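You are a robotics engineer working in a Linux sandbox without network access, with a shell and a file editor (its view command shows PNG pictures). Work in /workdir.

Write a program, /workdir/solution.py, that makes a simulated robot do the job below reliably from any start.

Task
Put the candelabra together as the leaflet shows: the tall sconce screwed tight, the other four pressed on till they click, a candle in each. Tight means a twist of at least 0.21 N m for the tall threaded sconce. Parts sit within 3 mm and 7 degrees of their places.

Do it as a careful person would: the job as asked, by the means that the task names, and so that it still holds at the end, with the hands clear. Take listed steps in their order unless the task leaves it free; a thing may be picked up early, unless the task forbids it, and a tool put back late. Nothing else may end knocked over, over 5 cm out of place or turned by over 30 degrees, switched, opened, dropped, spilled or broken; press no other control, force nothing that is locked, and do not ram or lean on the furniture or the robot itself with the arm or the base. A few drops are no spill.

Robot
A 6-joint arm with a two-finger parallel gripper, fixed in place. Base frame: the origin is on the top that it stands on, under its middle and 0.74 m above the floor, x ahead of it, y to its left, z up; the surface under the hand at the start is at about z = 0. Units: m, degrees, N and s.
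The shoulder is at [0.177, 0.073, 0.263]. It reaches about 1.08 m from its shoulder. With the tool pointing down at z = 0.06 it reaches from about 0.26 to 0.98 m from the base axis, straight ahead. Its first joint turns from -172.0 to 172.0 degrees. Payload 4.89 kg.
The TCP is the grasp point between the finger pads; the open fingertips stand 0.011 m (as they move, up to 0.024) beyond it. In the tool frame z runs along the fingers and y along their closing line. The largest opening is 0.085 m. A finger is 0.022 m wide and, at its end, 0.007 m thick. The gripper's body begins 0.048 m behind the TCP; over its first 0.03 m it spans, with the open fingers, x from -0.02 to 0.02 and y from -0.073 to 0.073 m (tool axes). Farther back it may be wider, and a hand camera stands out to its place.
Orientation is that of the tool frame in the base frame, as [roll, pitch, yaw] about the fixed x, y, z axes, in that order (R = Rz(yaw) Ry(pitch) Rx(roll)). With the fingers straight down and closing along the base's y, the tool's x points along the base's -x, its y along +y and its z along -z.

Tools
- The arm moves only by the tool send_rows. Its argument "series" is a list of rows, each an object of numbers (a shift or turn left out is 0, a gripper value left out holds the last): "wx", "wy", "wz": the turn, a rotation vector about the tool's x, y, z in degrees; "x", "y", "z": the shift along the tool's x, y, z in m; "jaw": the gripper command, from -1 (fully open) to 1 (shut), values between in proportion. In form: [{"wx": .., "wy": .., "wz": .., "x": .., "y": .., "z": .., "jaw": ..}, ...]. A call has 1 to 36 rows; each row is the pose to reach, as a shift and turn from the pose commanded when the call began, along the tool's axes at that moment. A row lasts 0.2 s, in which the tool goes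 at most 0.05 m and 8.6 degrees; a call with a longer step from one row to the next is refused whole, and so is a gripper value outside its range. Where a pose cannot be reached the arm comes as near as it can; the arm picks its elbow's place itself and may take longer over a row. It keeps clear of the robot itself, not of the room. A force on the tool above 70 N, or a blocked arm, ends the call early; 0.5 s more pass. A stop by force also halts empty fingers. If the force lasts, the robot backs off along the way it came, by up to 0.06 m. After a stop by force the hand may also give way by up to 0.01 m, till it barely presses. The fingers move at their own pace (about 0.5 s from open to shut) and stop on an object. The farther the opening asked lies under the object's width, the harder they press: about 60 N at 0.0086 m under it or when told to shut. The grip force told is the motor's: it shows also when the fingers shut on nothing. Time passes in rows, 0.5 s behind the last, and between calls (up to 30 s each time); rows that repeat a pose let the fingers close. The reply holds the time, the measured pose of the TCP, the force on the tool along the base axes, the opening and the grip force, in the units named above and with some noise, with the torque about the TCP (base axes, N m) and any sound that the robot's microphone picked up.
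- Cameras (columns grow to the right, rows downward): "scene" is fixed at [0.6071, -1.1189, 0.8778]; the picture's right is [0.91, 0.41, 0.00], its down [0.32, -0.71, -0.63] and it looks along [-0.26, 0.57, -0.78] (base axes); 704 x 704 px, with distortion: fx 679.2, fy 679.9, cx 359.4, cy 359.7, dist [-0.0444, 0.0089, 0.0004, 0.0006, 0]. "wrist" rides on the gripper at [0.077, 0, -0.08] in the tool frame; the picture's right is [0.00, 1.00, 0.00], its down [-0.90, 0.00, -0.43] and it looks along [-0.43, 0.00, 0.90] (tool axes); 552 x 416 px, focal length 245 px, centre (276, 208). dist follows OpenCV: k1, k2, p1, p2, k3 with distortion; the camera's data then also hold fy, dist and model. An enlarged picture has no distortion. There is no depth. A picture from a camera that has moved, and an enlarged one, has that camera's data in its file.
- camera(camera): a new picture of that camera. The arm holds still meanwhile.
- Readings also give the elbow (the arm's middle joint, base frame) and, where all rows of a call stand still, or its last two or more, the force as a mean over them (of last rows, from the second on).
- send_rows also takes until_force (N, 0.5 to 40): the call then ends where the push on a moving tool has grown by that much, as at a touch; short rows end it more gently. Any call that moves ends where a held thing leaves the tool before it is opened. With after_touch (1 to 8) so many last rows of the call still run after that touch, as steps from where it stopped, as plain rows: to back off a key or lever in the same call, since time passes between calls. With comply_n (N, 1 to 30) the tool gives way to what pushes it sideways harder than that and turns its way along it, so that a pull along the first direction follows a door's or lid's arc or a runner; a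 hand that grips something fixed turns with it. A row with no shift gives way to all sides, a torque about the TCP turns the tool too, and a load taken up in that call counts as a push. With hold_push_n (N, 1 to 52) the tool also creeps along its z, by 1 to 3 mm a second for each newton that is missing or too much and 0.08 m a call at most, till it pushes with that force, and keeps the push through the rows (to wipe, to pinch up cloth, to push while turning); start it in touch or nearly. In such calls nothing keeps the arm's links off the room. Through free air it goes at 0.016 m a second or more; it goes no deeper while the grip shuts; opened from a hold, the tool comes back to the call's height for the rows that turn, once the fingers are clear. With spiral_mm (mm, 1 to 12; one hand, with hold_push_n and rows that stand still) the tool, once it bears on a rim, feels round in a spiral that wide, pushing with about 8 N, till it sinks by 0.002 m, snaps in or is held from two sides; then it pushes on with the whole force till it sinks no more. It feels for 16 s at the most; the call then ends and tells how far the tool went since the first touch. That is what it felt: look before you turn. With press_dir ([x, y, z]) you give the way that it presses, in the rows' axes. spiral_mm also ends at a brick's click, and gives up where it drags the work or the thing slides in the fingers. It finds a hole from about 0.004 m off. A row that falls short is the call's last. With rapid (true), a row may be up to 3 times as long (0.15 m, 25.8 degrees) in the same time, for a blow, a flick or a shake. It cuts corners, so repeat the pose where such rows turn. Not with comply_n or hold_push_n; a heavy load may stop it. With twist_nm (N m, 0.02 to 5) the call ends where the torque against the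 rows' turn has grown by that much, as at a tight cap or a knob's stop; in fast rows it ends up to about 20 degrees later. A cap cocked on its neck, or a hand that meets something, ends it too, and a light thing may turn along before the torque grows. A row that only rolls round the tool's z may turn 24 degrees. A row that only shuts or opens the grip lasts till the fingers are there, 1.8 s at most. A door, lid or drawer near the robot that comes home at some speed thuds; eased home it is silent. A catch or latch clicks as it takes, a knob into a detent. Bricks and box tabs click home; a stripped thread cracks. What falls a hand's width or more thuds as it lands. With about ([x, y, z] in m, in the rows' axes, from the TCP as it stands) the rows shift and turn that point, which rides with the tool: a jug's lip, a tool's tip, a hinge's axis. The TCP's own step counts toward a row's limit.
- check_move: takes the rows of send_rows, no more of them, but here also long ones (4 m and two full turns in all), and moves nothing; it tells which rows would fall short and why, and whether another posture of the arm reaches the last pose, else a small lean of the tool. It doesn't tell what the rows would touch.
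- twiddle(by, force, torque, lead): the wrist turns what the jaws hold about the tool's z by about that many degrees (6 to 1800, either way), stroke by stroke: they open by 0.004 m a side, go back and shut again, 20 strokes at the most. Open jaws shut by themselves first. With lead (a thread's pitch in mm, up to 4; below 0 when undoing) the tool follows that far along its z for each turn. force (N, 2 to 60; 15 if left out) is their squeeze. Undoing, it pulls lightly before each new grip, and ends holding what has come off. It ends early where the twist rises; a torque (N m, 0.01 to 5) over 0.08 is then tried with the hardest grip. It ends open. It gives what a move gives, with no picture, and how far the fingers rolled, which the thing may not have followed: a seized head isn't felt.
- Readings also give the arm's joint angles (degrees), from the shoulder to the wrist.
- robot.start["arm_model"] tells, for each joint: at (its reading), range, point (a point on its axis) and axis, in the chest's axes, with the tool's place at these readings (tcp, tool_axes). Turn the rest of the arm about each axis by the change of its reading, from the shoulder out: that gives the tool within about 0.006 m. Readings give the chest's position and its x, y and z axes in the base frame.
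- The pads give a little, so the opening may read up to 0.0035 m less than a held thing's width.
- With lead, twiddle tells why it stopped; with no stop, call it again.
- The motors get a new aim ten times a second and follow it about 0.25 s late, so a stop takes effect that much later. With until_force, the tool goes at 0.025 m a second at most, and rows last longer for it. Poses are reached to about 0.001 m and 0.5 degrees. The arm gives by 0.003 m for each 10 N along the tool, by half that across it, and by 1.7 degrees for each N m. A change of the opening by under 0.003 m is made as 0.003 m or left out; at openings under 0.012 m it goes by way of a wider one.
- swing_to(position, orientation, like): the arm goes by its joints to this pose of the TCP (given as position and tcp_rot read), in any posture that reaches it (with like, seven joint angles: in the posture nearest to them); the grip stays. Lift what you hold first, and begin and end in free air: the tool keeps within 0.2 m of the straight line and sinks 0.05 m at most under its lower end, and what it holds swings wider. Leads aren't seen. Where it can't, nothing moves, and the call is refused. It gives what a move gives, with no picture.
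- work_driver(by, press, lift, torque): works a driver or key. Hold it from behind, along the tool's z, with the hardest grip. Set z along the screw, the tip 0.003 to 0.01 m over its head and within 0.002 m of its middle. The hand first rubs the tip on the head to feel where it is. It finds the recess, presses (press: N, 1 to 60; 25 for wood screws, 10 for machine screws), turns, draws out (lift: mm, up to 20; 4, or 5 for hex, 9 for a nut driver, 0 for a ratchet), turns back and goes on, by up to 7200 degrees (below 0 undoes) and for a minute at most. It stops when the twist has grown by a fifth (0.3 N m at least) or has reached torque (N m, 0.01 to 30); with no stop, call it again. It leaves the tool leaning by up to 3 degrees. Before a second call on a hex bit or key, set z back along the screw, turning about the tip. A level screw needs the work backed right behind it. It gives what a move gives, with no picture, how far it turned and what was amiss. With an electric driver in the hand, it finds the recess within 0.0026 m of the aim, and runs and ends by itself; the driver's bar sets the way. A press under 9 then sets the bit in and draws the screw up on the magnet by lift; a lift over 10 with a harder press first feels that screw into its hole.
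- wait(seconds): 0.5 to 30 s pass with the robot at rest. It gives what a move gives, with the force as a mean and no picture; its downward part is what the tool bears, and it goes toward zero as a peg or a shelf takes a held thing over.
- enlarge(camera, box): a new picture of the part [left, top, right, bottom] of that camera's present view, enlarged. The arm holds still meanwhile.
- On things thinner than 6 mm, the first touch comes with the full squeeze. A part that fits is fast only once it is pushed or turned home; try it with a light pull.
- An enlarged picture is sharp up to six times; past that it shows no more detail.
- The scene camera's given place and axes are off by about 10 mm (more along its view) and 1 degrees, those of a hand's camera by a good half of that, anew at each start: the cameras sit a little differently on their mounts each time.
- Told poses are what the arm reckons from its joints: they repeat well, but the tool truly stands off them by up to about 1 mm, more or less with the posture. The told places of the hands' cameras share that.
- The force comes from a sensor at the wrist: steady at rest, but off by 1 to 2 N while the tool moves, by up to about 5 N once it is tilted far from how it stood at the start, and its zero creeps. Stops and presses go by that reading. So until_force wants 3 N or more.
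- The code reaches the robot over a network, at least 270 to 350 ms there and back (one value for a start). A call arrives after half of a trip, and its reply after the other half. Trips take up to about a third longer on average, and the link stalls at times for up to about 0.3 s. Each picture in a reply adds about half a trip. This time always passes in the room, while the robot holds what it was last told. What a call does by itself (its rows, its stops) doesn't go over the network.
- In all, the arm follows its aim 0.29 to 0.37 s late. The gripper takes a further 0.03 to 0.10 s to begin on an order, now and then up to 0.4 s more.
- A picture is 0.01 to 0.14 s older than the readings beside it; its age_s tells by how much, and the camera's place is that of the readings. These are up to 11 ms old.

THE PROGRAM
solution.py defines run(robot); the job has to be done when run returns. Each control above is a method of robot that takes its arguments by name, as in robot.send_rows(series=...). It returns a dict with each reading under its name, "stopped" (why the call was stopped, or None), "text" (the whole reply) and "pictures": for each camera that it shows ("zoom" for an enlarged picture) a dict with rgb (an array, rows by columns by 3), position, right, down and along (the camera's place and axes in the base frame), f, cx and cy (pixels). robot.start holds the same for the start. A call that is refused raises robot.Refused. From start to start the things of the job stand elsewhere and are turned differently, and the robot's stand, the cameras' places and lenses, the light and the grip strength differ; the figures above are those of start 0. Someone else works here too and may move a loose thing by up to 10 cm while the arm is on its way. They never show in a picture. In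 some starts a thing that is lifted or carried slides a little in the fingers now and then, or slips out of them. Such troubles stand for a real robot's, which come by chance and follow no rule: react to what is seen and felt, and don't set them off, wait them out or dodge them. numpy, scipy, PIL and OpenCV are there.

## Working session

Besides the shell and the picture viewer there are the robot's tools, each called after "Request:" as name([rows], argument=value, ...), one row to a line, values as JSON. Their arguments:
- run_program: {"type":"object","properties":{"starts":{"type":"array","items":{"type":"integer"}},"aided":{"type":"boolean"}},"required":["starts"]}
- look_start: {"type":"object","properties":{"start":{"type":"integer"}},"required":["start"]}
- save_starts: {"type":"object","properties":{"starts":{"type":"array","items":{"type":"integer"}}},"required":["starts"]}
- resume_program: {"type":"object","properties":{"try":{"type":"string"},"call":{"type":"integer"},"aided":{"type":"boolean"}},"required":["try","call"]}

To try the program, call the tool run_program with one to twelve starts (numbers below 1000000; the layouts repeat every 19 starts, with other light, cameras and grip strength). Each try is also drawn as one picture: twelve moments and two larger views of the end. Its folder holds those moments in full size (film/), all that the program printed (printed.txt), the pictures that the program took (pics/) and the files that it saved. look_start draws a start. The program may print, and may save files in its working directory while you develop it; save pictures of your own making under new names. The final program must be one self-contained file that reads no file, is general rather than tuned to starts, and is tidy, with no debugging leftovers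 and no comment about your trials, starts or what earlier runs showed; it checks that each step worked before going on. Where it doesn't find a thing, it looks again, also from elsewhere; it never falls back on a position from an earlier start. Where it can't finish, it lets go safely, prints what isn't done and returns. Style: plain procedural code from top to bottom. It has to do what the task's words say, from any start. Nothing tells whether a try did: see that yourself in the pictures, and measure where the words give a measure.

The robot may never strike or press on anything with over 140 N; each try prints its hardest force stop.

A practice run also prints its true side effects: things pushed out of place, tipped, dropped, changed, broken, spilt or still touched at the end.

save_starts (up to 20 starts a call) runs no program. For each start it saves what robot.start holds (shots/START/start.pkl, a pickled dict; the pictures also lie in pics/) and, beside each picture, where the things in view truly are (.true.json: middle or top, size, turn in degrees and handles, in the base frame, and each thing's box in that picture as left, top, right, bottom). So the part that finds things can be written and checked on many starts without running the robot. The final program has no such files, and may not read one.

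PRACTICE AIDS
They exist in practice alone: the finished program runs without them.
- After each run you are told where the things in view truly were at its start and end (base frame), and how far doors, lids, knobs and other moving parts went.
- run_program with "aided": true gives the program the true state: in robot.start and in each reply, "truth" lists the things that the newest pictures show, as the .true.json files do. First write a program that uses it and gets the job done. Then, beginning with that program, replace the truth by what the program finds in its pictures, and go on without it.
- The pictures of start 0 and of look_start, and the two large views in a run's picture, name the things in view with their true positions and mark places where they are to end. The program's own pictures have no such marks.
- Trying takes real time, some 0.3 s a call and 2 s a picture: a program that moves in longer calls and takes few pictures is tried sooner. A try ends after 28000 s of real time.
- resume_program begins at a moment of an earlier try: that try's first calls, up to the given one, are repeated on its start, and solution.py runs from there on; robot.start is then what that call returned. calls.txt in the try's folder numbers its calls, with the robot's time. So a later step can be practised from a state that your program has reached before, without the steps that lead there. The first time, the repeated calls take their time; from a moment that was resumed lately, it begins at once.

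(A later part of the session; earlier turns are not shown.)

Request:
run_program(starts=[112,113,114,115,116,117,138,118,120,126,129,134], aided=false)

```text
start 112: the program ran to its end; ended at 1258 s after 461 calls; force stops 0; side effects: none; picture: runs/059_start112/film.png
truly, at the start (base frame, m): iron candelabra foot middle [0.328, -0.506, 0.069], turned 102.0 degrees; long cross arm middle [0.165, -0.77, 0.018], turned 90.0 degrees; short red candle middle [0.33, -0.335, 0.068], turned 90.0 degrees; short red candle middle [0.33, -0.275, 0.068], turned 90.0 degrees; short cross arm middle [0.17, -0.315, 0.018], turned 90.0 degrees; short red candle middle [0.33, -0.215, 0.068], turned 90.0 degrees; short red candle middle [0.265, -0.305, 0.068], turned 90.0 degrees; oak spacer bead middle [0.356, -0.693, 0.025], turned 41.0 degrees; short red candle middle [0.265, -0.245, 0.068], turned 90.0 degrees; drip sconce middle [0.252, -0.881, 0.026], turned 164.0 degrees; drip sconce middle [0.358, -0.88, 0.026], turned -103.0 degrees; drip sconce middle [0.278, -0.793, 0.026], turned -68.0 degrees; drip sconce middle [0.273, -0.687, 0.026], turned -157.0 degrees; tall threaded sconce middle [0.216, -0.236, 0.024], turned -27.0 degrees; candelabra leaflet middle [-0.021, -0.56, 0.133], turned 93.0 degrees; blue felt board middle [0.245, -0.55, 0.018], turned 90.0 degrees
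truly, at the end (base frame, m): iron candelabra foot middle [0.46, -0.499, 0.06], turned 90.0 degrees; long cross arm middle [0.46, -0.5, 0.064], turned 180.0 degrees; short red candle middle [0.351, -0.499, 0.133], turned 90.0 degrees; short red candle middle [0.571, -0.5, 0.133], turned 105.0 degrees; short cross arm middle [0.461, -0.499, 0.106], turned 90.0 degrees; short red candle middle [0.46, -0.575, 0.175], turned 90.0 degrees; short red candle middle [0.461, -0.423, 0.175], turned 105.0 degrees; oak spacer bead middle [0.46, -0.499, 0.082], turned 58.0 degrees; short red candle middle [0.46, -0.499, 0.184], turned 105.0 degrees; drip sconce middle [0.35, -0.5, 0.083], turned 169.0 degrees; drip sconce middle [0.57, -0.5, 0.083], turned -121.0 degrees; drip sconce middle [0.461, -0.423, 0.125], turned -33.0 degrees; drip sconce middle [0.46, -0.575, 0.125], turned -134.0 degrees; tall threaded sconce middle [0.46, -0.499, 0.129], turned -91.0 degrees
The candelabra is put together.

start 113: the program ran to its end; ended at 1294 s after 467 calls; force stops 0; side effects: none; picture: runs/059_start113/film.png
truly, at the start (base frame, m): iron candelabra foot middle [0.41, -0.62, 0.069], turned 91.0 degrees; long cross arm middle [0.171, -0.833, 0.018], turned -89.0 degrees; short red candle middle [0.38, -0.335, 0.068], turned 90.0 degrees; short red candle middle [0.38, -0.275, 0.068], turned 90.0 degrees; short cross arm middle [0.22, -0.315, 0.018], turned 90.0 degrees; short red candle middle [0.38, -0.215, 0.068], turned 90.0 degrees; short red candle middle [0.315, -0.305, 0.068], turned 90.0 degrees; oak spacer bead middle [0.3, -0.75, 0.025], turned 90.0 degrees; short red candle middle [0.315, -0.245, 0.068], turned 90.0 degrees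; drip sconce middle [0.302, -0.855, 0.026], turned 144.0 degrees; drip sconce middle [0.38, -0.875, 0.026], turned 90.0 degrees; drip sconce middle [0.38, -0.795, 0.026], turned 90.0 degrees; drip sconce middle [0.522, -0.752, 0.017], turned 56.0 degrees; tall threaded sconce middle [0.417, -0.411, 0.024], turned 169.0 degrees; blue felt board middle [0.295, -0.55, 0.018], turned 90.0 degrees
truly, at the end (base frame, m): iron candelabra foot middle [0.341, -0.58, 0.069], turned 75.0 degrees; long cross arm middle [0.34, -0.58, 0.073], turned 165.0 degrees; short red candle middle [0.446, -0.608, 0.142], turned 90.0 degrees; short red candle middle [0.359, -0.506, 0.184], turned 76.0 degrees; short cross arm middle [0.34, -0.58, 0.115], turned 75.0 degrees; short red candle middle [0.34, -0.58, 0.193], turned 61.0 degrees; short red candle middle [0.234, -0.552, 0.142], turned 74.0 degrees; oak spacer bead middle [0.34, -0.58, 0.091], turned 95.0 degrees; short red candle middle [0.322, -0.654, 0.184], turned 73.0 degrees; drip sconce middle [0.234, -0.552, 0.092], turned 143.0 degrees; drip sconce middle [0.447, -0.609, 0.092], turned 79.0 degrees; drip sconce middle [0.321, -0.654, 0.134], turned 91.0 degrees; drip sconce middle [0.36, -0.507, 0.134], turned 46.0 degrees; tall threaded sconce middle [0.341, -0.58, 0.138], turned -30.0 degrees; blue felt board middle [0.295, -0.55, 0.018], turned 90.0 degrees; candelabra leaflet middle [0.035, -0.616, 0.133], turned 92.0 degrees
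The candelabra is put together.

start 114: the program ran to its end; ended at 1203 s after 456 calls; force stops 0; side effects: none; picture: runs/059_start114/film.png
truly, at the start (base frame, m): iron candelabra foot middle [0.365, -0.601, 0.069], turned 89.0 degrees; long cross arm middle [0.186, -0.827, 0.018], turned 105.0 degrees; short red candle middle [0.38, -0.335, 0.068], turned 90.0 degrees; short red candle middle [0.38, -0.275, 0.068], turned 90.0 degrees; short cross arm middle [0.22, -0.315, 0.018], turned 90.0 degrees; short red candle middle [0.38, -0.215, 0.068], turned 90.0 degrees; short red candle middle [0.315, -0.305, 0.068], turned 90.0 degrees; oak spacer bead middle [0.3, -0.75, 0.025], turned 90.0 degrees; short red candle middle [0.315, -0.245, 0.068], turned 90.0 degrees; drip sconce middle [0.305, -0.835, 0.026], turned 90.0 degrees; drip sconce middle [0.412, -0.857, 0.026], turned 12.0 degrees; drip sconce middle [0.38, -0.795, 0.026], turned 90.0 degrees; drip sconce middle [0.53, -0.757, 0.017], turned 161.0 degrees; tall threaded sconce middle [0.482, -0.486, 0.015], turned 151.0 degrees; blue felt board middle [0.295, -0.55, 0.018], turned 90.0 degrees
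truly, at the end (base frame, m): iron candelabra foot middle [0.321, -0.56, 0.069], turned 60.0 degrees; long cross arm middle [0.321, -0.561, 0.073], turned 150.0 degrees; short red candle middle [0.417, -0.616, 0.142], turned 76.0 degrees; short red candle middle [0.359, -0.495, 0.184], turned 76.0 degrees; short cross arm middle [0.321, -0.56, 0.115], turned 60.0 degrees; short red candle middle [0.321, -0.56, 0.193], turned 71.0 degrees; short red candle middle [0.225, -0.506, 0.142], turned 76.0 degrees; oak spacer bead middle [0.321, -0.56, 0.091], turned 99.0 degrees; short red candle middle [0.282, -0.626, 0.184], turned 75.0 degrees; drip sconce middle [0.225, -0.506, 0.092], turned 89.0 degrees; drip sconce middle [0.416, -0.615, 0.092], turned -18.0 degrees; drip sconce middle [0.282, -0.626, 0.134], turned 88.0 degrees; drip sconce middle [0.359, -0.494, 0.134], turned 151.0 degrees; tall threaded sconce middle [0.321, -0.56, 0.138], turned 9.0 degrees; blue felt board middle [0.295, -0.55, 0.018], turned 90.0 degrees; candelabra leaflet middle [0.02, -0.634, 0.133], turned 91.0 degrees
The candelabra is put together.

start 115: the program ran to its end; ended at 1170 s after 433 calls; force stops 0; side effects: none; picture: runs/059_start115/film.png
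truly, at the start (base frame, m): iron candelabra foot middle [0.433, -0.553, 0.068], turned 102.0 degrees; long cross arm middle [0.196, -0.853, 0.018], turned -108.0 degrees; short red candle middle [0.38, -0.335, 0.068], turned 90.0 degrees; short red candle middle [0.38, -0.275, 0.068], turned 90.0 degrees; short cross arm middle [0.2, -0.303, 0.018], turned -4.0 degrees; short red candle middle [0.38, -0.215, 0.068], turned 90.0 degrees; short red candle middle [0.315, -0.305, 0.068], turned 90.0 degrees; oak spacer bead middle [0.3, -0.75, 0.025], turned 90.0 degrees; short red candle middle [0.315, -0.245, 0.068], turned 90.0 degrees; drip sconce middle [0.309, -0.893, 0.026], turned 24.0 degrees; drip sconce middle [0.531, -0.773, 0.017], turned -59.0 degrees; drip sconce middle [0.443, -0.781, 0.017], turned 7.0 degrees; drip sconce middle [0.373, -0.743, 0.026], turned 124.0 degrees; tall threaded sconce middle [0.283, -0.657, 0.024], turned 109.0 degrees; blue felt board middle [0.295, -0.55, 0.018], turned 90.0 degrees; candelabra leaflet middle [0.023, -0.619, 0.133], turned 88.0 degrees
truly, at the end (base frame, m): iron candelabra foot middle [0.5, -0.499, 0.06], turned 75.0 degrees; long cross arm middle [0.5, -0.499, 0.065], turned -105.0 degrees; short red candle middle [0.528, -0.393, 0.133], turned 106.0 degrees; short red candle middle [0.573, -0.519, 0.175], turned 91.0 degrees; short cross arm middle [0.5, -0.499, 0.106], turned -15.0 degrees; short red candle middle [0.5, -0.499, 0.184], turned 89.0 degrees; short red candle middle [0.471, -0.606, 0.133], turned 90.0 degrees; oak spacer bead middle [0.499, -0.5, 0.082], turned 120.0 degrees; short red candle middle [0.426, -0.48, 0.175], turned 91.0 degrees; drip sconce middle [0.528, -0.393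, 0.083], turned 51.0 degrees; drip sconce middle [0.573, -0.519, 0.125], turned -45.0 degrees; drip sconce middle [0.472, -0.605, 0.083], turned 12.0 degrees; drip sconce middle [0.426, -0.48, 0.125], turned 126.0 degrees; tall threaded sconce middle [0.5, -0.499, 0.129], turned 62.0 degrees; blue felt board middle [0.295, -0.55, 0.018], turned 90.0 degrees
The candelabra is put together.

start 116: the program ran to its end; ended at 1307 s after 488 calls; force stops 0; side effects: none; picture: runs/059_start116/film.png
truly, at the start (base frame, m): iron candelabra foot middle [0.615, 0.163, 0.069], turned 45.0 degrees; long cross arm middle [0.36, 0.089, 0.018], turned -131.0 degrees; short red candle middle [0.81, 0.273, 0.068], turned 45.0 degrees; short red candle middle [0.852, 0.315, 0.068], turned 45.0 degrees; short cross arm middle [0.71, 0.4, 0.018], turned 45.0 degrees; short red candle middle [0.894, 0.357, 0.068], turned 45.0 degrees; short red candle middle [0.785, 0.34, 0.068], turned 45.0 degrees; oak spacer bead middle [0.515, 0.081, 0.025], turned -66.0 degrees; short red candle middle [0.827, 0.382, 0.068], turned 45.0 degrees; drip sconce middle [0.437, 0.006, 0.026], turned 41.0 degrees; drip sconce middle [0.45, -0.132, 0.026], turned 150.0 degrees; drip sconce middle [0.533, -0.085, 0.017], turned 130.0 degrees; drip sconce middle [0.541, 0.004, 0.026], turned 45.0 degrees; tall threaded sconce middle [0.813, 0.094, 0.015], turned 135.0 degrees; blue felt board middle [0.597, 0.181, 0.018], turned 45.0 degrees
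truly, at the end (base frame, m): iron candelabra foot middle [0.64, 0.18, 0.069], turned 90.0 degrees; long cross arm middle [0.64, 0.181, 0.073], turned 180.0 degrees; short red candle middle [0.53, 0.181, 0.142], turned 45.0 degrees; short red candle middle [0.64, 0.105, 0.184], turned 31.0 degrees; short cross arm middle [0.64, 0.181, 0.115], turned 90.0 degrees; short red candle middle [0.64, 0.18, 0.193], turned 43.0 degrees; short red candle middle [0.75, 0.181, 0.142], turned 30.0 degrees; oak spacer bead middle [0.64, 0.18, 0.091], turned -59.0 degrees; short red candle middle [0.64, 0.256, 0.184], turned 45.0 degrees; drip sconce middle [0.75, 0.18, 0.092], turned 73.0 degrees; drip sconce middle [0.53, 0.181, 0.092], turned -167.0 degrees; drip sconce middle [0.64, 0.105, 0.134], turned 153.0 degrees; drip sconce middle [0.64, 0.257, 0.134], turned 75.0 degrees; tall threaded sconce middle [0.64, 0.18, 0.138], turned 131.0 degrees; blue felt board middle [0.598, 0.181, 0.018], turned 45.0 degrees; candelabra leaflet middle [0.428, 0.381, 0.133], turned 46.0 degrees
Trying again: the short arm slipped out of the fingers.
The candelabra is put together.

start 117: the program ran to its end; ended at 1339 s after 506 calls; force stops 0; side effects: none; picture: runs/059_start117/film.png
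truly, at the start (base frame, m): iron candelabra foot middle [0.422, -0.492, 0.065], turned -15.0 degrees; long cross arm middle [0.151, -0.809, 0.018], turned 91.0 degrees; short red candle middle [0.325, -0.349, 0.068], turned 90.0 degrees; short red candle middle [0.325, -0.289, 0.068], turned 90.0 degrees; short cross arm middle [0.165, -0.329, 0.018], turned 90.0 degrees; short red candle middle [0.325, -0.229, 0.068], turned 90.0 degrees; short red candle middle [0.26, -0.319, 0.068], turned 90.0 degrees; oak spacer bead middle [0.269, -0.579, 0.025], turned -109.0 degrees; short red candle middle [0.26, -0.259, 0.068], turned 90.0 degrees; drip sconce middle [0.252, -0.849, 0.026], turned 90.0 degrees; drip sconce middle [0.327, -0.889, 0.026], turned 90.0 degrees; drip sconce middle [0.461, -0.776, 0.017], turned 149.0 degrees; drip sconce middle [0.336, -0.687, 0.026], turned 14.0 degrees; tall threaded sconce middle [0.424, -0.372, 0.015], turned 168.0 degrees; blue felt board middle [0.241, -0.564, 0.018], turned 90.0 degrees; candelabra leaflet middle [-0.029, -0.508, 0.133], turned 92.0 degrees
truly, at the end (base frame, m): iron candelabra foot middle [0.46, -0.539, 0.06], turned -30.0 degrees; long cross arm middle [0.46, -0.539, 0.064], turned 150.0 degrees; short red candle middle [0.364, -0.485, 0.133], turned 91.0 degrees; short red candle middle [0.555, -0.593, 0.133], turned 103.0 degrees; short cross arm middle [0.46, -0.539, 0.106], turned 60.0 degrees; short red candle middle [0.46, -0.539, 0.184], turned 92.0 degrees; short red candle middle [0.498, -0.473, 0.175], turned 106.0 degrees; oak spacer bead middle [0.46, -0.539, 0.082], turned -96.0 degrees; short red candle middle [0.422, -0.605, 0.175], turned 111.0 degrees; drip sconce middle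 [0.498, -0.474, 0.125], turned 120.0 degrees; drip sconce middle [0.364, -0.485, 0.083], turned 76.0 degrees; drip sconce middle [0.555, -0.593, 0.083], turned 168.0 degrees; drip sconce middle [0.422, -0.605, 0.125], turned 19.0 degrees; tall threaded sconce middle [0.46, -0.539, 0.129], turned 90.0 degrees; blue felt board middle [0.241, -0.564, 0.018], turned 90.0 degrees
Trying again: the drip sconce slipped out of the fingers.
Trying again: the drip sconce slipped out of the fingers.
The candelabra is put together.

start 138: the program ran to its end; ended at 1391 s after 505 calls; force stops 0; side effects: none; picture: runs/059_start138/film.png
truly, at the start (base frame, m): iron candelabra foot middle [0.248, -0.582, 0.069], turned -18.0 degrees; long cross arm middle [0.087, -0.78, 0.018], turned 106.0 degrees; short red candle middle [0.28, -0.335, 0.068], turned 90.0 degrees; short red candle middle [0.28, -0.275, 0.068], turned 90.0 degrees; short cross arm middle [0.12, -0.315, 0.018], turned 90.0 degrees; short red candle middle [0.28, -0.215, 0.068], turned 90.0 degrees; short red candle middle [0.215, -0.305, 0.068], turned 90.0 degrees; oak spacer bead middle [0.2, -0.75, 0.025], turned 90.0 degrees; short red candle middle [0.215, -0.245, 0.068], turned 90.0 degrees; drip sconce middle [0.204, -0.858, 0.026], turned 161.0 degrees; drip sconce middle [0.369, -0.875, 0.017], turned 1.0 degrees; drip sconce middle [0.278, -0.811, 0.026], turned 90.0 degrees; drip sconce middle [0.289, -0.731, 0.026], turned 117.0 degrees; tall threaded sconce middle [0.34, -0.388, 0.018], turned -2.0 degrees; candelabra leaflet middle [-0.085, -0.483, 0.133], turned 92.0 degrees; blue felt board middle [0.195, -0.55, 0.018], turned 90.0 degrees
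truly, at the end (base frame, m): iron candelabra foot middle [0.24, -0.54, 0.069], turned 15.0 degrees; long cross arm middle [0.24, -0.541, 0.073], turned -165.0 degrees; short red candle middle [0.346, -0.513, 0.142], turned 89.0 degrees; short red candle middle [0.221, -0.467, 0.184], turned 74.0 degrees; short cross arm middle [0.24, -0.541, 0.115], turned -76.0 degrees; short red candle middle [0.241, -0.541, 0.193], turned 81.0 degrees; short red candle middle [0.134, -0.569, 0.142], turned 74.0 degrees; oak spacer bead middle [0.24, -0.54, 0.091], turned 96.0 degrees; short red candle middle [0.259, -0.615, 0.184], turned 149.0 degrees; drip sconce middle [0.134, -0.568, 0.092], turned 162.0 degrees; drip sconce middle [0.347, -0.513, 0.092], turned -3.0 degrees; drip sconce middle [0.222, -0.467, 0.134], turned 87.0 degrees; drip sconce middle [0.259, -0.615, 0.134], turned 120.0 degrees; tall threaded sconce middle [0.24, -0.54, 0.138], turned -85.0 degrees; blue felt board middle [0.195, -0.55, 0.018], turned 90.0 degrees
Trying again: the fingers did not close on the drip sconce as they should.
The candelabra is put together.

start 118: the program ran to its end; ended at 1268 s after 454 calls; force stops 0; side effects: none; picture: runs/059_start118/film.png
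truly, at the start (base frame, m): iron candelabra foot middle [0.306, -0.462, 0.069], turned -99.0 degrees; long cross arm middle [0.215, -0.72, 0.018], turned 90.0 degrees; short red candle middle [0.38, -0.285, 0.068], turned 90.0 degrees; short red candle middle [0.38, -0.225, 0.068], turned 90.0 degrees; short cross arm middle [0.22, -0.265, 0.018], turned 90.0 degrees; short red candle middle [0.38, -0.165, 0.068], turned 90.0 degrees; short red candle middle [0.315, -0.255, 0.068], turned 90.0 degrees; oak spacer bead middle [0.502, -0.715, 0.016], turned 154.0 degrees; short red candle middle [0.315, -0.195, 0.068], turned 90.0 degrees; drip sconce middle [0.301, -0.816, 0.026], turned 99.0 degrees; drip sconce middle [0.401, -0.826, 0.026], turned -140.0 degrees; drip sconce middle [0.38, -0.745, 0.026], turned 90.0 degrees; drip sconce middle [0.363, -0.595, 0.026], turned -59.0 degrees; tall threaded sconce middle [0.474, -0.379, 0.015], turned 8.0 degrees; candelabra leaflet middle [0.017, -0.494, 0.133], turned 88.0 degrees; blue felt board middle [0.295, -0.5, 0.018], turned 90.0 degrees
truly, at the end (base frame, m): iron candelabra foot middle [0.306, -0.462, 0.069], turned -99.0 degrees; long cross arm middle [0.306, -0.462, 0.073], turned 171.0 degrees; short red candle middle [0.415, -0.48, 0.142], turned 81.0 degrees; short red candle middle [0.294, -0.538, 0.184], turned 67.0 degrees; short cross arm middle [0.306, -0.462, 0.115], turned 81.0 degrees; short red candle middle [0.306, -0.462, 0.193], turned 69.0 degrees; short red candle middle [0.197, -0.445, 0.142], turned 65.0 degrees; oak spacer bead middle [0.305, -0.462, 0.091], turned 103.0 degrees; short red candle middle [0.318, -0.387, 0.184], turned 80.0 degrees; drip sconce middle [0.197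, -0.445, 0.092], turned 95.0 degrees; drip sconce middle [0.414, -0.48, 0.092], turned -127.0 degrees; drip sconce middle [0.294, -0.537, 0.134], turned 84.0 degrees; drip sconce middle [0.318, -0.387, 0.133], turned -65.0 degrees; tall threaded sconce middle [0.306, -0.462, 0.138], turned 67.0 degrees; blue felt board middle [0.295, -0.5, 0.018], turned 90.0 degrees; candelabra leaflet middle [0.017, -0.494, 0.133], turned 88.0 degrees
Trying again: the bead slipped out of the fingers.
The candelabra is put together.

start 120: the program ran to its end; ended at 1348 s after 485 calls; force stops 0; side effects: none; picture: runs/059_start120/film.png
truly, at the start (base frame, m): iron candelabra foot middle [0.376, -0.522, 0.069], turned -71.0 degrees; long cross arm middle [0.215, -0.77, 0.018], turned 90.0 degrees; short red candle middle [0.38, -0.335, 0.068], turned 90.0 degrees; short red candle middle [0.38, -0.275, 0.068], turned 90.0 degrees; short cross arm middle [0.22, -0.315, 0.018], turned 90.0 degrees; short red candle middle [0.38, -0.215, 0.068], turned 90.0 degrees; short red candle middle [0.315, -0.305, 0.068], turned 90.0 degrees; oak spacer bead middle [0.3, -0.75, 0.025], turned 90.0 degrees; short red candle middle [0.315, -0.245, 0.068], turned 90.0 degrees; drip sconce middle [0.32, -0.88, 0.026], turned -129.0 degrees; drip sconce middle [0.488, -0.883, 0.017], turned 38.0 degrees; drip sconce middle [0.38, -0.795, 0.026], turned 90.0 degrees; drip sconce middle [0.431, -0.667, 0.017], turned 151.0 degrees; tall threaded sconce middle [0.231, -0.182, 0.024], turned 83.0 degrees; blue felt board middle [0.295, -0.55, 0.018], turned 90.0 degrees; candelabra leaflet middle [0.037, -0.507, 0.133], turned 95.0 degrees
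truly, at the end (base frame, m): iron candelabra foot middle [0.499, -0.5, 0.06], turned -75.0 degrees; long cross arm middle [0.499, -0.5, 0.064], turned 15.0 degrees; short red candle middle [0.393, -0.529, 0.133], turned 90.0 degrees; short red candle middle [0.606, -0.472, 0.133], turned 105.0 degrees; short cross arm middle [0.499, -0.5, 0.106], turned 105.0 degrees; short red candle middle [0.519, -0.574, 0.175], turned 89.0 degrees; short red candle middle [0.479, -0.427, 0.175], turned 105.0 degrees; oak spacer bead middle [0.498, -0.5, 0.082], turned 107.0 degrees; short red candle middle [0.499, -0.5, 0.184], turned 89.0 degrees; drip sconce middle [0.393, -0.529, 0.083], turned -164.0 degrees; drip sconce middle [0.606, -0.472, 0.083], turned -156.0 degrees; drip sconce middle [0.48, -0.427, 0.125], turned 105.0 degrees; drip sconce middle [0.518, -0.574, 0.125], turned 157.0 degrees; tall threaded sconce middle [0.499, -0.5, 0.129], turned 134.0 degrees; blue felt board middle [0.295, -0.55, 0.018], turned 90.0 degrees
The candelabra is put together.

start 126: the program ran to its end; ended at 1238 s after 469 calls; force stops 0; side effects: none; picture: runs/059_start126/film.png
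truly, at the start (base frame, m): iron candelabra foot middle [0.32, -0.55, 0.069], turned 90.0 degrees; long cross arm middle [0.177, -0.805, 0.018], turned 89.0 degrees; short red candle middle [0.38, -0.335, 0.068], turned 90.0 degrees; short red candle middle [0.38, -0.275, 0.068], turned 90.0 degrees; short cross arm middle [0.166, -0.279, 0.017], turned -7.0 degrees; short red candle middle [0.38, -0.215, 0.068], turned 90.0 degrees; short red candle middle [0.315, -0.305, 0.068], turned 90.0 degrees; oak spacer bead middle [0.33, -0.746, 0.025], turned -155.0 degrees; short red candle middle [0.315, -0.245, 0.068], turned 90.0 degrees; drip sconce middle [0.329, -0.871, 0.026], turned 88.0 degrees; drip sconce middle [0.496, -0.891, 0.017], turned -78.0 degrees; drip sconce middle [0.412, -0.784, 0.026], turned 61.0 degrees; drip sconce middle [0.4, -0.667, 0.026], turned 7.0 degrees; tall threaded sconce middle [0.353, -0.408, 0.024], turned 96.0 degrees; blue felt board middle [0.295, -0.55, 0.018], turned 90.0 degrees; candelabra leaflet middle [0.025, -0.581, 0.133], turned 90.0 degrees
truly, at the end (base frame, m): iron candelabra foot middle [0.32, -0.55, 0.069], turned 90.0 degrees; long cross arm middle [0.32, -0.551, 0.073], turned 0.0 degrees; short red candle middle [0.429, -0.55, 0.142], turned 90.0 degrees; short red candle middle [0.32, -0.475, 0.184], turned 76.0 degrees; short cross arm middle [0.32, -0.551, 0.115], turned 90.0 degrees; short red candle middle [0.32, -0.55, 0.193], turned 59.0 degrees; short red candle middle [0.209, -0.551, 0.142], turned 75.0 degrees; oak spacer bead middle [0.32, -0.55, 0.091], turned -149.0 degrees; short red candle middle [0.32, -0.627, 0.184], turned 76.0 degrees; drip sconce middle [0.43, -0.55, 0.092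], turned 107.0 degrees; drip sconce middle [0.21, -0.551, 0.092], turned 45.0 degrees; drip sconce middle [0.32, -0.475, 0.134], turned 58.0 degrees; drip sconce middle [0.321, -0.627, 0.134], turned 10.0 degrees; tall threaded sconce middle [0.32, -0.55, 0.138], turned 103.0 degrees; blue felt board middle [0.295, -0.55, 0.018], turned 90.0 degrees; candelabra leaflet middle [0.025, -0.581, 0.133], turned 90.0 degrees
The candelabra is put together.

start 129: the program ran to its end; ended at 1449 s after 539 calls; force stops 0; side effects: none; picture: runs/059_start129/film.png
truly, at the start (base frame, m): iron candelabra foot middle [0.621, 0.176, 0.069], turned -140.0 degrees; long cross arm middle [0.35, 0.076, 0.018], turned -137.0 degrees; short red candle middle [0.81, 0.273, 0.068], turned 45.0 degrees; short red candle middle [0.852, 0.315, 0.068], turned 45.0 degrees; short cross arm middle [0.71, 0.4, 0.018], turned 45.0 degrees; short red candle middle [0.894, 0.357, 0.068], turned 45.0 degrees; short red candle middle [0.785, 0.34, 0.068], turned 45.0 degrees; oak spacer bead middle [0.621, -0.055, 0.016], turned 118.0 degrees; short red candle middle [0.827, 0.382, 0.068], turned 45.0 degrees; drip sconce middle [0.449, -0.143, 0.026], turned -125.0 degrees; drip sconce middle [0.358, -0.066, 0.026], turned -138.0 degrees; drip sconce middle [0.506, -0.084, 0.026], turned -87.0 degrees; drip sconce middle [0.527, 0.079, 0.026], turned -33.0 degrees; tall threaded sconce middle [0.78, 0.396, 0.024], turned 23.0 degrees
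truly, at the end (base frame, m): iron candelabra foot middle [0.78, 0.06, 0.06], turned -105.0 degrees; long cross arm middle [0.78, 0.06, 0.064], turned 165.0 degrees; short red candle middle [0.674, 0.088, 0.133], turned 30.0 degrees; short red candle middle [0.887, 0.032, 0.133], turned 29.0 degrees; short cross arm middle [0.78, 0.06, 0.106], turned 75.0 degrees; short red candle middle [0.799, 0.134, 0.175], turned 90.0 degrees; short red candle middle [0.76, -0.013, 0.175], turned 14.0 degrees; oak spacer bead middle [0.78, 0.06, 0.082], turned 135.0 degrees; short red candle middle [0.78, 0.06, 0.184], turned 28.0 degrees; drip sconce middle [0.886, 0.032, 0.083], turned -89.0 degrees; drip sconce middle [0.674, 0.088, 0.083], turned -103.0 degrees; drip sconce middle [0.76, -0.013, 0.125], turned -74.0 degrees; drip sconce middle [0.8, 0.134, 0.125], turned -29.0 degrees; tall threaded sconce middle [0.78, 0.06, 0.129], turned -2.0 degrees
Trying again: the fingers did not close on the bead as they should.
Trying again: the tall sconce slipped out of the fingers.
The candelabra is put together.

start 134: the program ran to its end; ended at 1215 s after 444 calls; force stops 0; side effects: none; picture: runs/059_start134/film.png
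truly, at the start (base frame, m): iron candelabra foot middle [0.433, -0.553, 0.068], turned 102.0 degrees; long cross arm middle [0.196, -0.853, 0.018], turned -108.0 degrees; short red candle middle [0.38, -0.335, 0.068], turned 90.0 degrees; short red candle middle [0.38, -0.275, 0.068], turned 90.0 degrees; short cross arm middle [0.2, -0.303, 0.018], turned -4.0 degrees; short red candle middle [0.38, -0.215, 0.068], turned 90.0 degrees; short red candle middle [0.315, -0.305, 0.068], turned 90.0 degrees; oak spacer bead middle [0.3, -0.75, 0.025], turned 90.0 degrees; short red candle middle [0.315, -0.245, 0.068], turned 90.0 degrees; drip sconce middle [0.309, -0.893, 0.026], turned 24.0 degrees; drip sconce middle [0.531, -0.773, 0.017], turned -59.0 degrees; drip sconce middle [0.443, -0.781, 0.017], turned 7.0 degrees; drip sconce middle [0.373, -0.743, 0.026], turned 124.0 degrees; tall threaded sconce middle [0.283, -0.657, 0.024], turned 109.0 degrees
truly, at the end (base frame, m): iron candelabra foot middle [0.5, -0.5, 0.06], turned 75.0 degrees; long cross arm middle [0.5, -0.5, 0.065], turned -105.0 degrees; short red candle middle [0.529, -0.393, 0.133], turned 105.0 degrees; short red candle middle [0.573, -0.519, 0.175], turned 106.0 degrees; short cross arm middle [0.499, -0.5, 0.106], turned -15.0 degrees; short red candle middle [0.5, -0.5, 0.184], turned 79.0 degrees; short red candle middle [0.472, -0.606, 0.133], turned 89.0 degrees; oak spacer bead middle [0.5, -0.5, 0.082], turned 116.0 degrees; short red candle middle [0.426, -0.481, 0.175], turned 90.0 degrees; drip sconce middle [0.528, -0.393, 0.083], turned 47.0 degrees; drip sconce middle [0.573, -0.519, 0.125], turned -45.0 degrees; drip sconce middle [0.472, -0.606, 0.083], turned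 25.0 degrees; drip sconce middle [0.426, -0.481, 0.125], turned 135.0 degrees; tall threaded sconce middle [0.5, -0.5, 0.129], turned -57.0 degrees; blue felt board middle [0.295, -0.55, 0.018], turned 90.0 degrees
The candelabra is put together.
```

View /workdir/runs/059_start117/film.png

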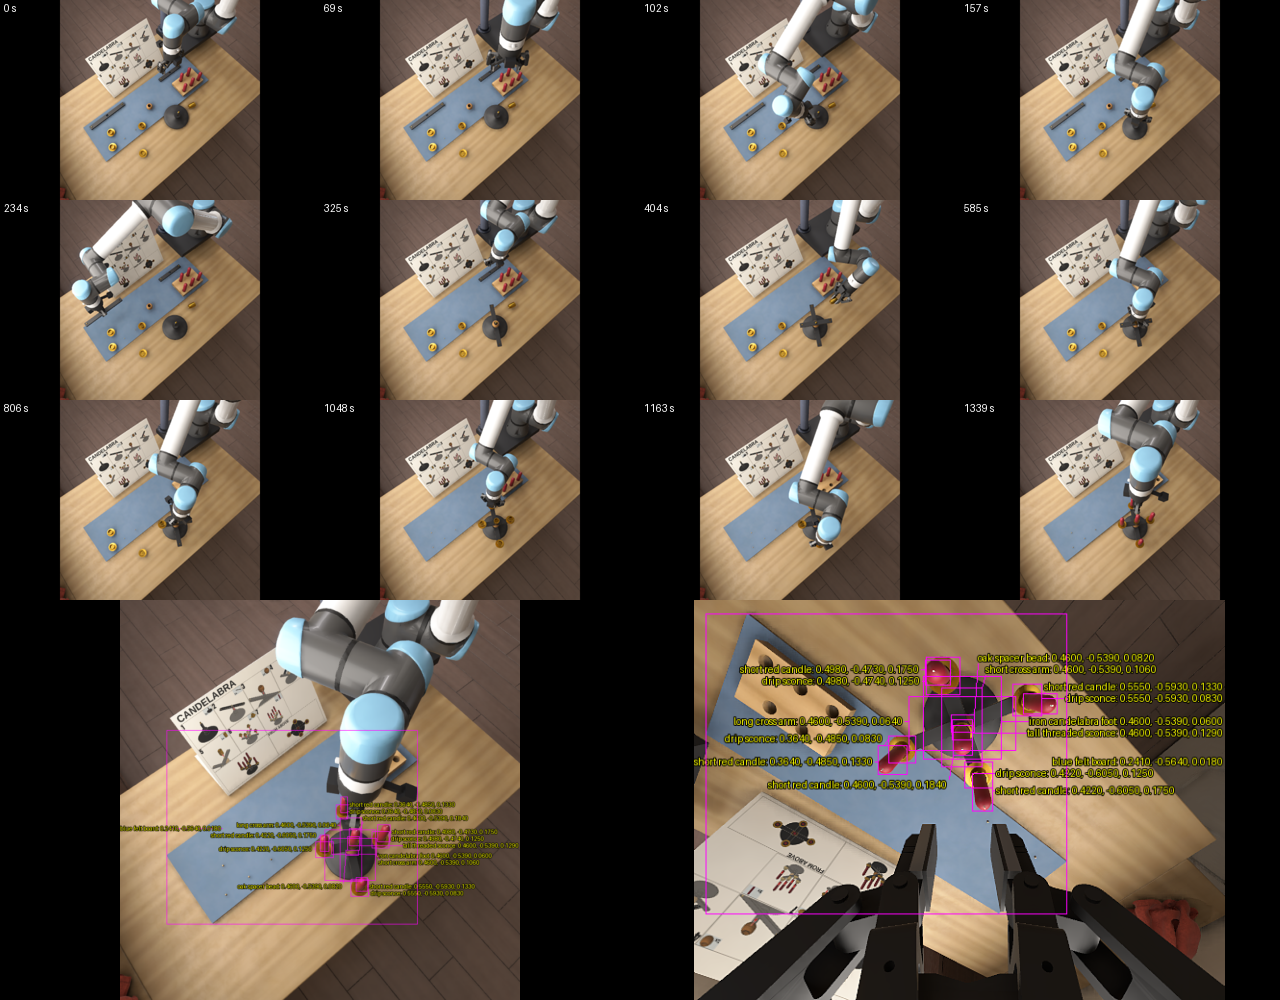

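View /workdir/runs/059_start129/film.png

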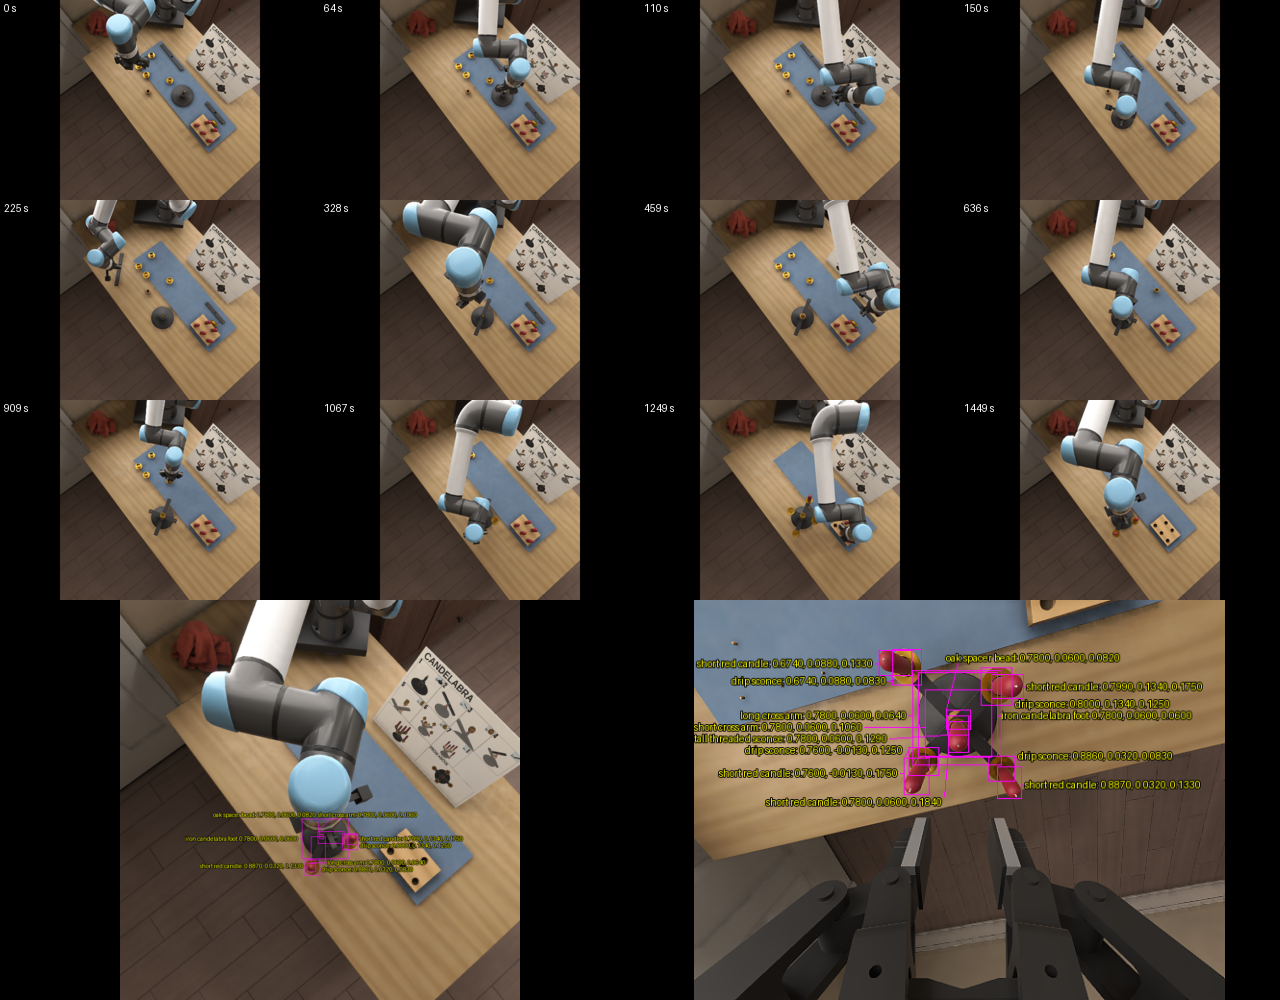

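```bash
cd /workdir; cmp solution.py bak/solution_059.py && echo same; ls runs/059_start117; for d in runs/059_start*; do echo "$d twiddles=$(grep -c twiddle $d/calls.txt) | $(tr '\n' ' ' < $d/printed.txt)"; done; grep -nE "open\(|import |truth|pickle" solution.py
```

```text
same
calls.txt
film
film.png
pics
printed.txt
solution.py
runs/059_start112 twiddles=5 | The candelabra is put together. 
runs/059_start113 twiddles=5 | The candelabra is put together. 
runs/059_start114 twiddles=5 | The candelabra is put together. 
runs/059_start115 twiddles=5 | The candelabra is put together. 
runs/059_start116 twiddles=5 | Trying again: the short arm slipped out of the fingers. The candelabra is put together. 
runs/059_start117 twiddles=5 | Trying again: the drip sconce slipped out of the fingers. Trying again: the drip sconce slipped out of the fingers. The candelabra is put together. 
runs/059_start118 twiddles=5 | Trying again: the bead slipped out of the fingers. The candelabra is put together. 
runs/059_start120 twiddles=5 | The candelabra is put together. 
runs/059_start126 twiddles=5 | The candelabra is put together. 
runs/059_start129 twiddles=5 | Trying again: the fingers did not close on the bead as they should. Trying again: the tall sconce slipped out of the fingers. The candelabra is put together. 
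runs/059_start134 twiddles=5 | The candelabra is put together. 
runs/059_start138 twiddles=5 | Trying again: the fingers did not close on the drip sconce as they should. The candelabra is put together. 
7:from functools import cache
9:import cv2
10:import numpy as np
11:from scipy.spatial.transform import Rotation
```

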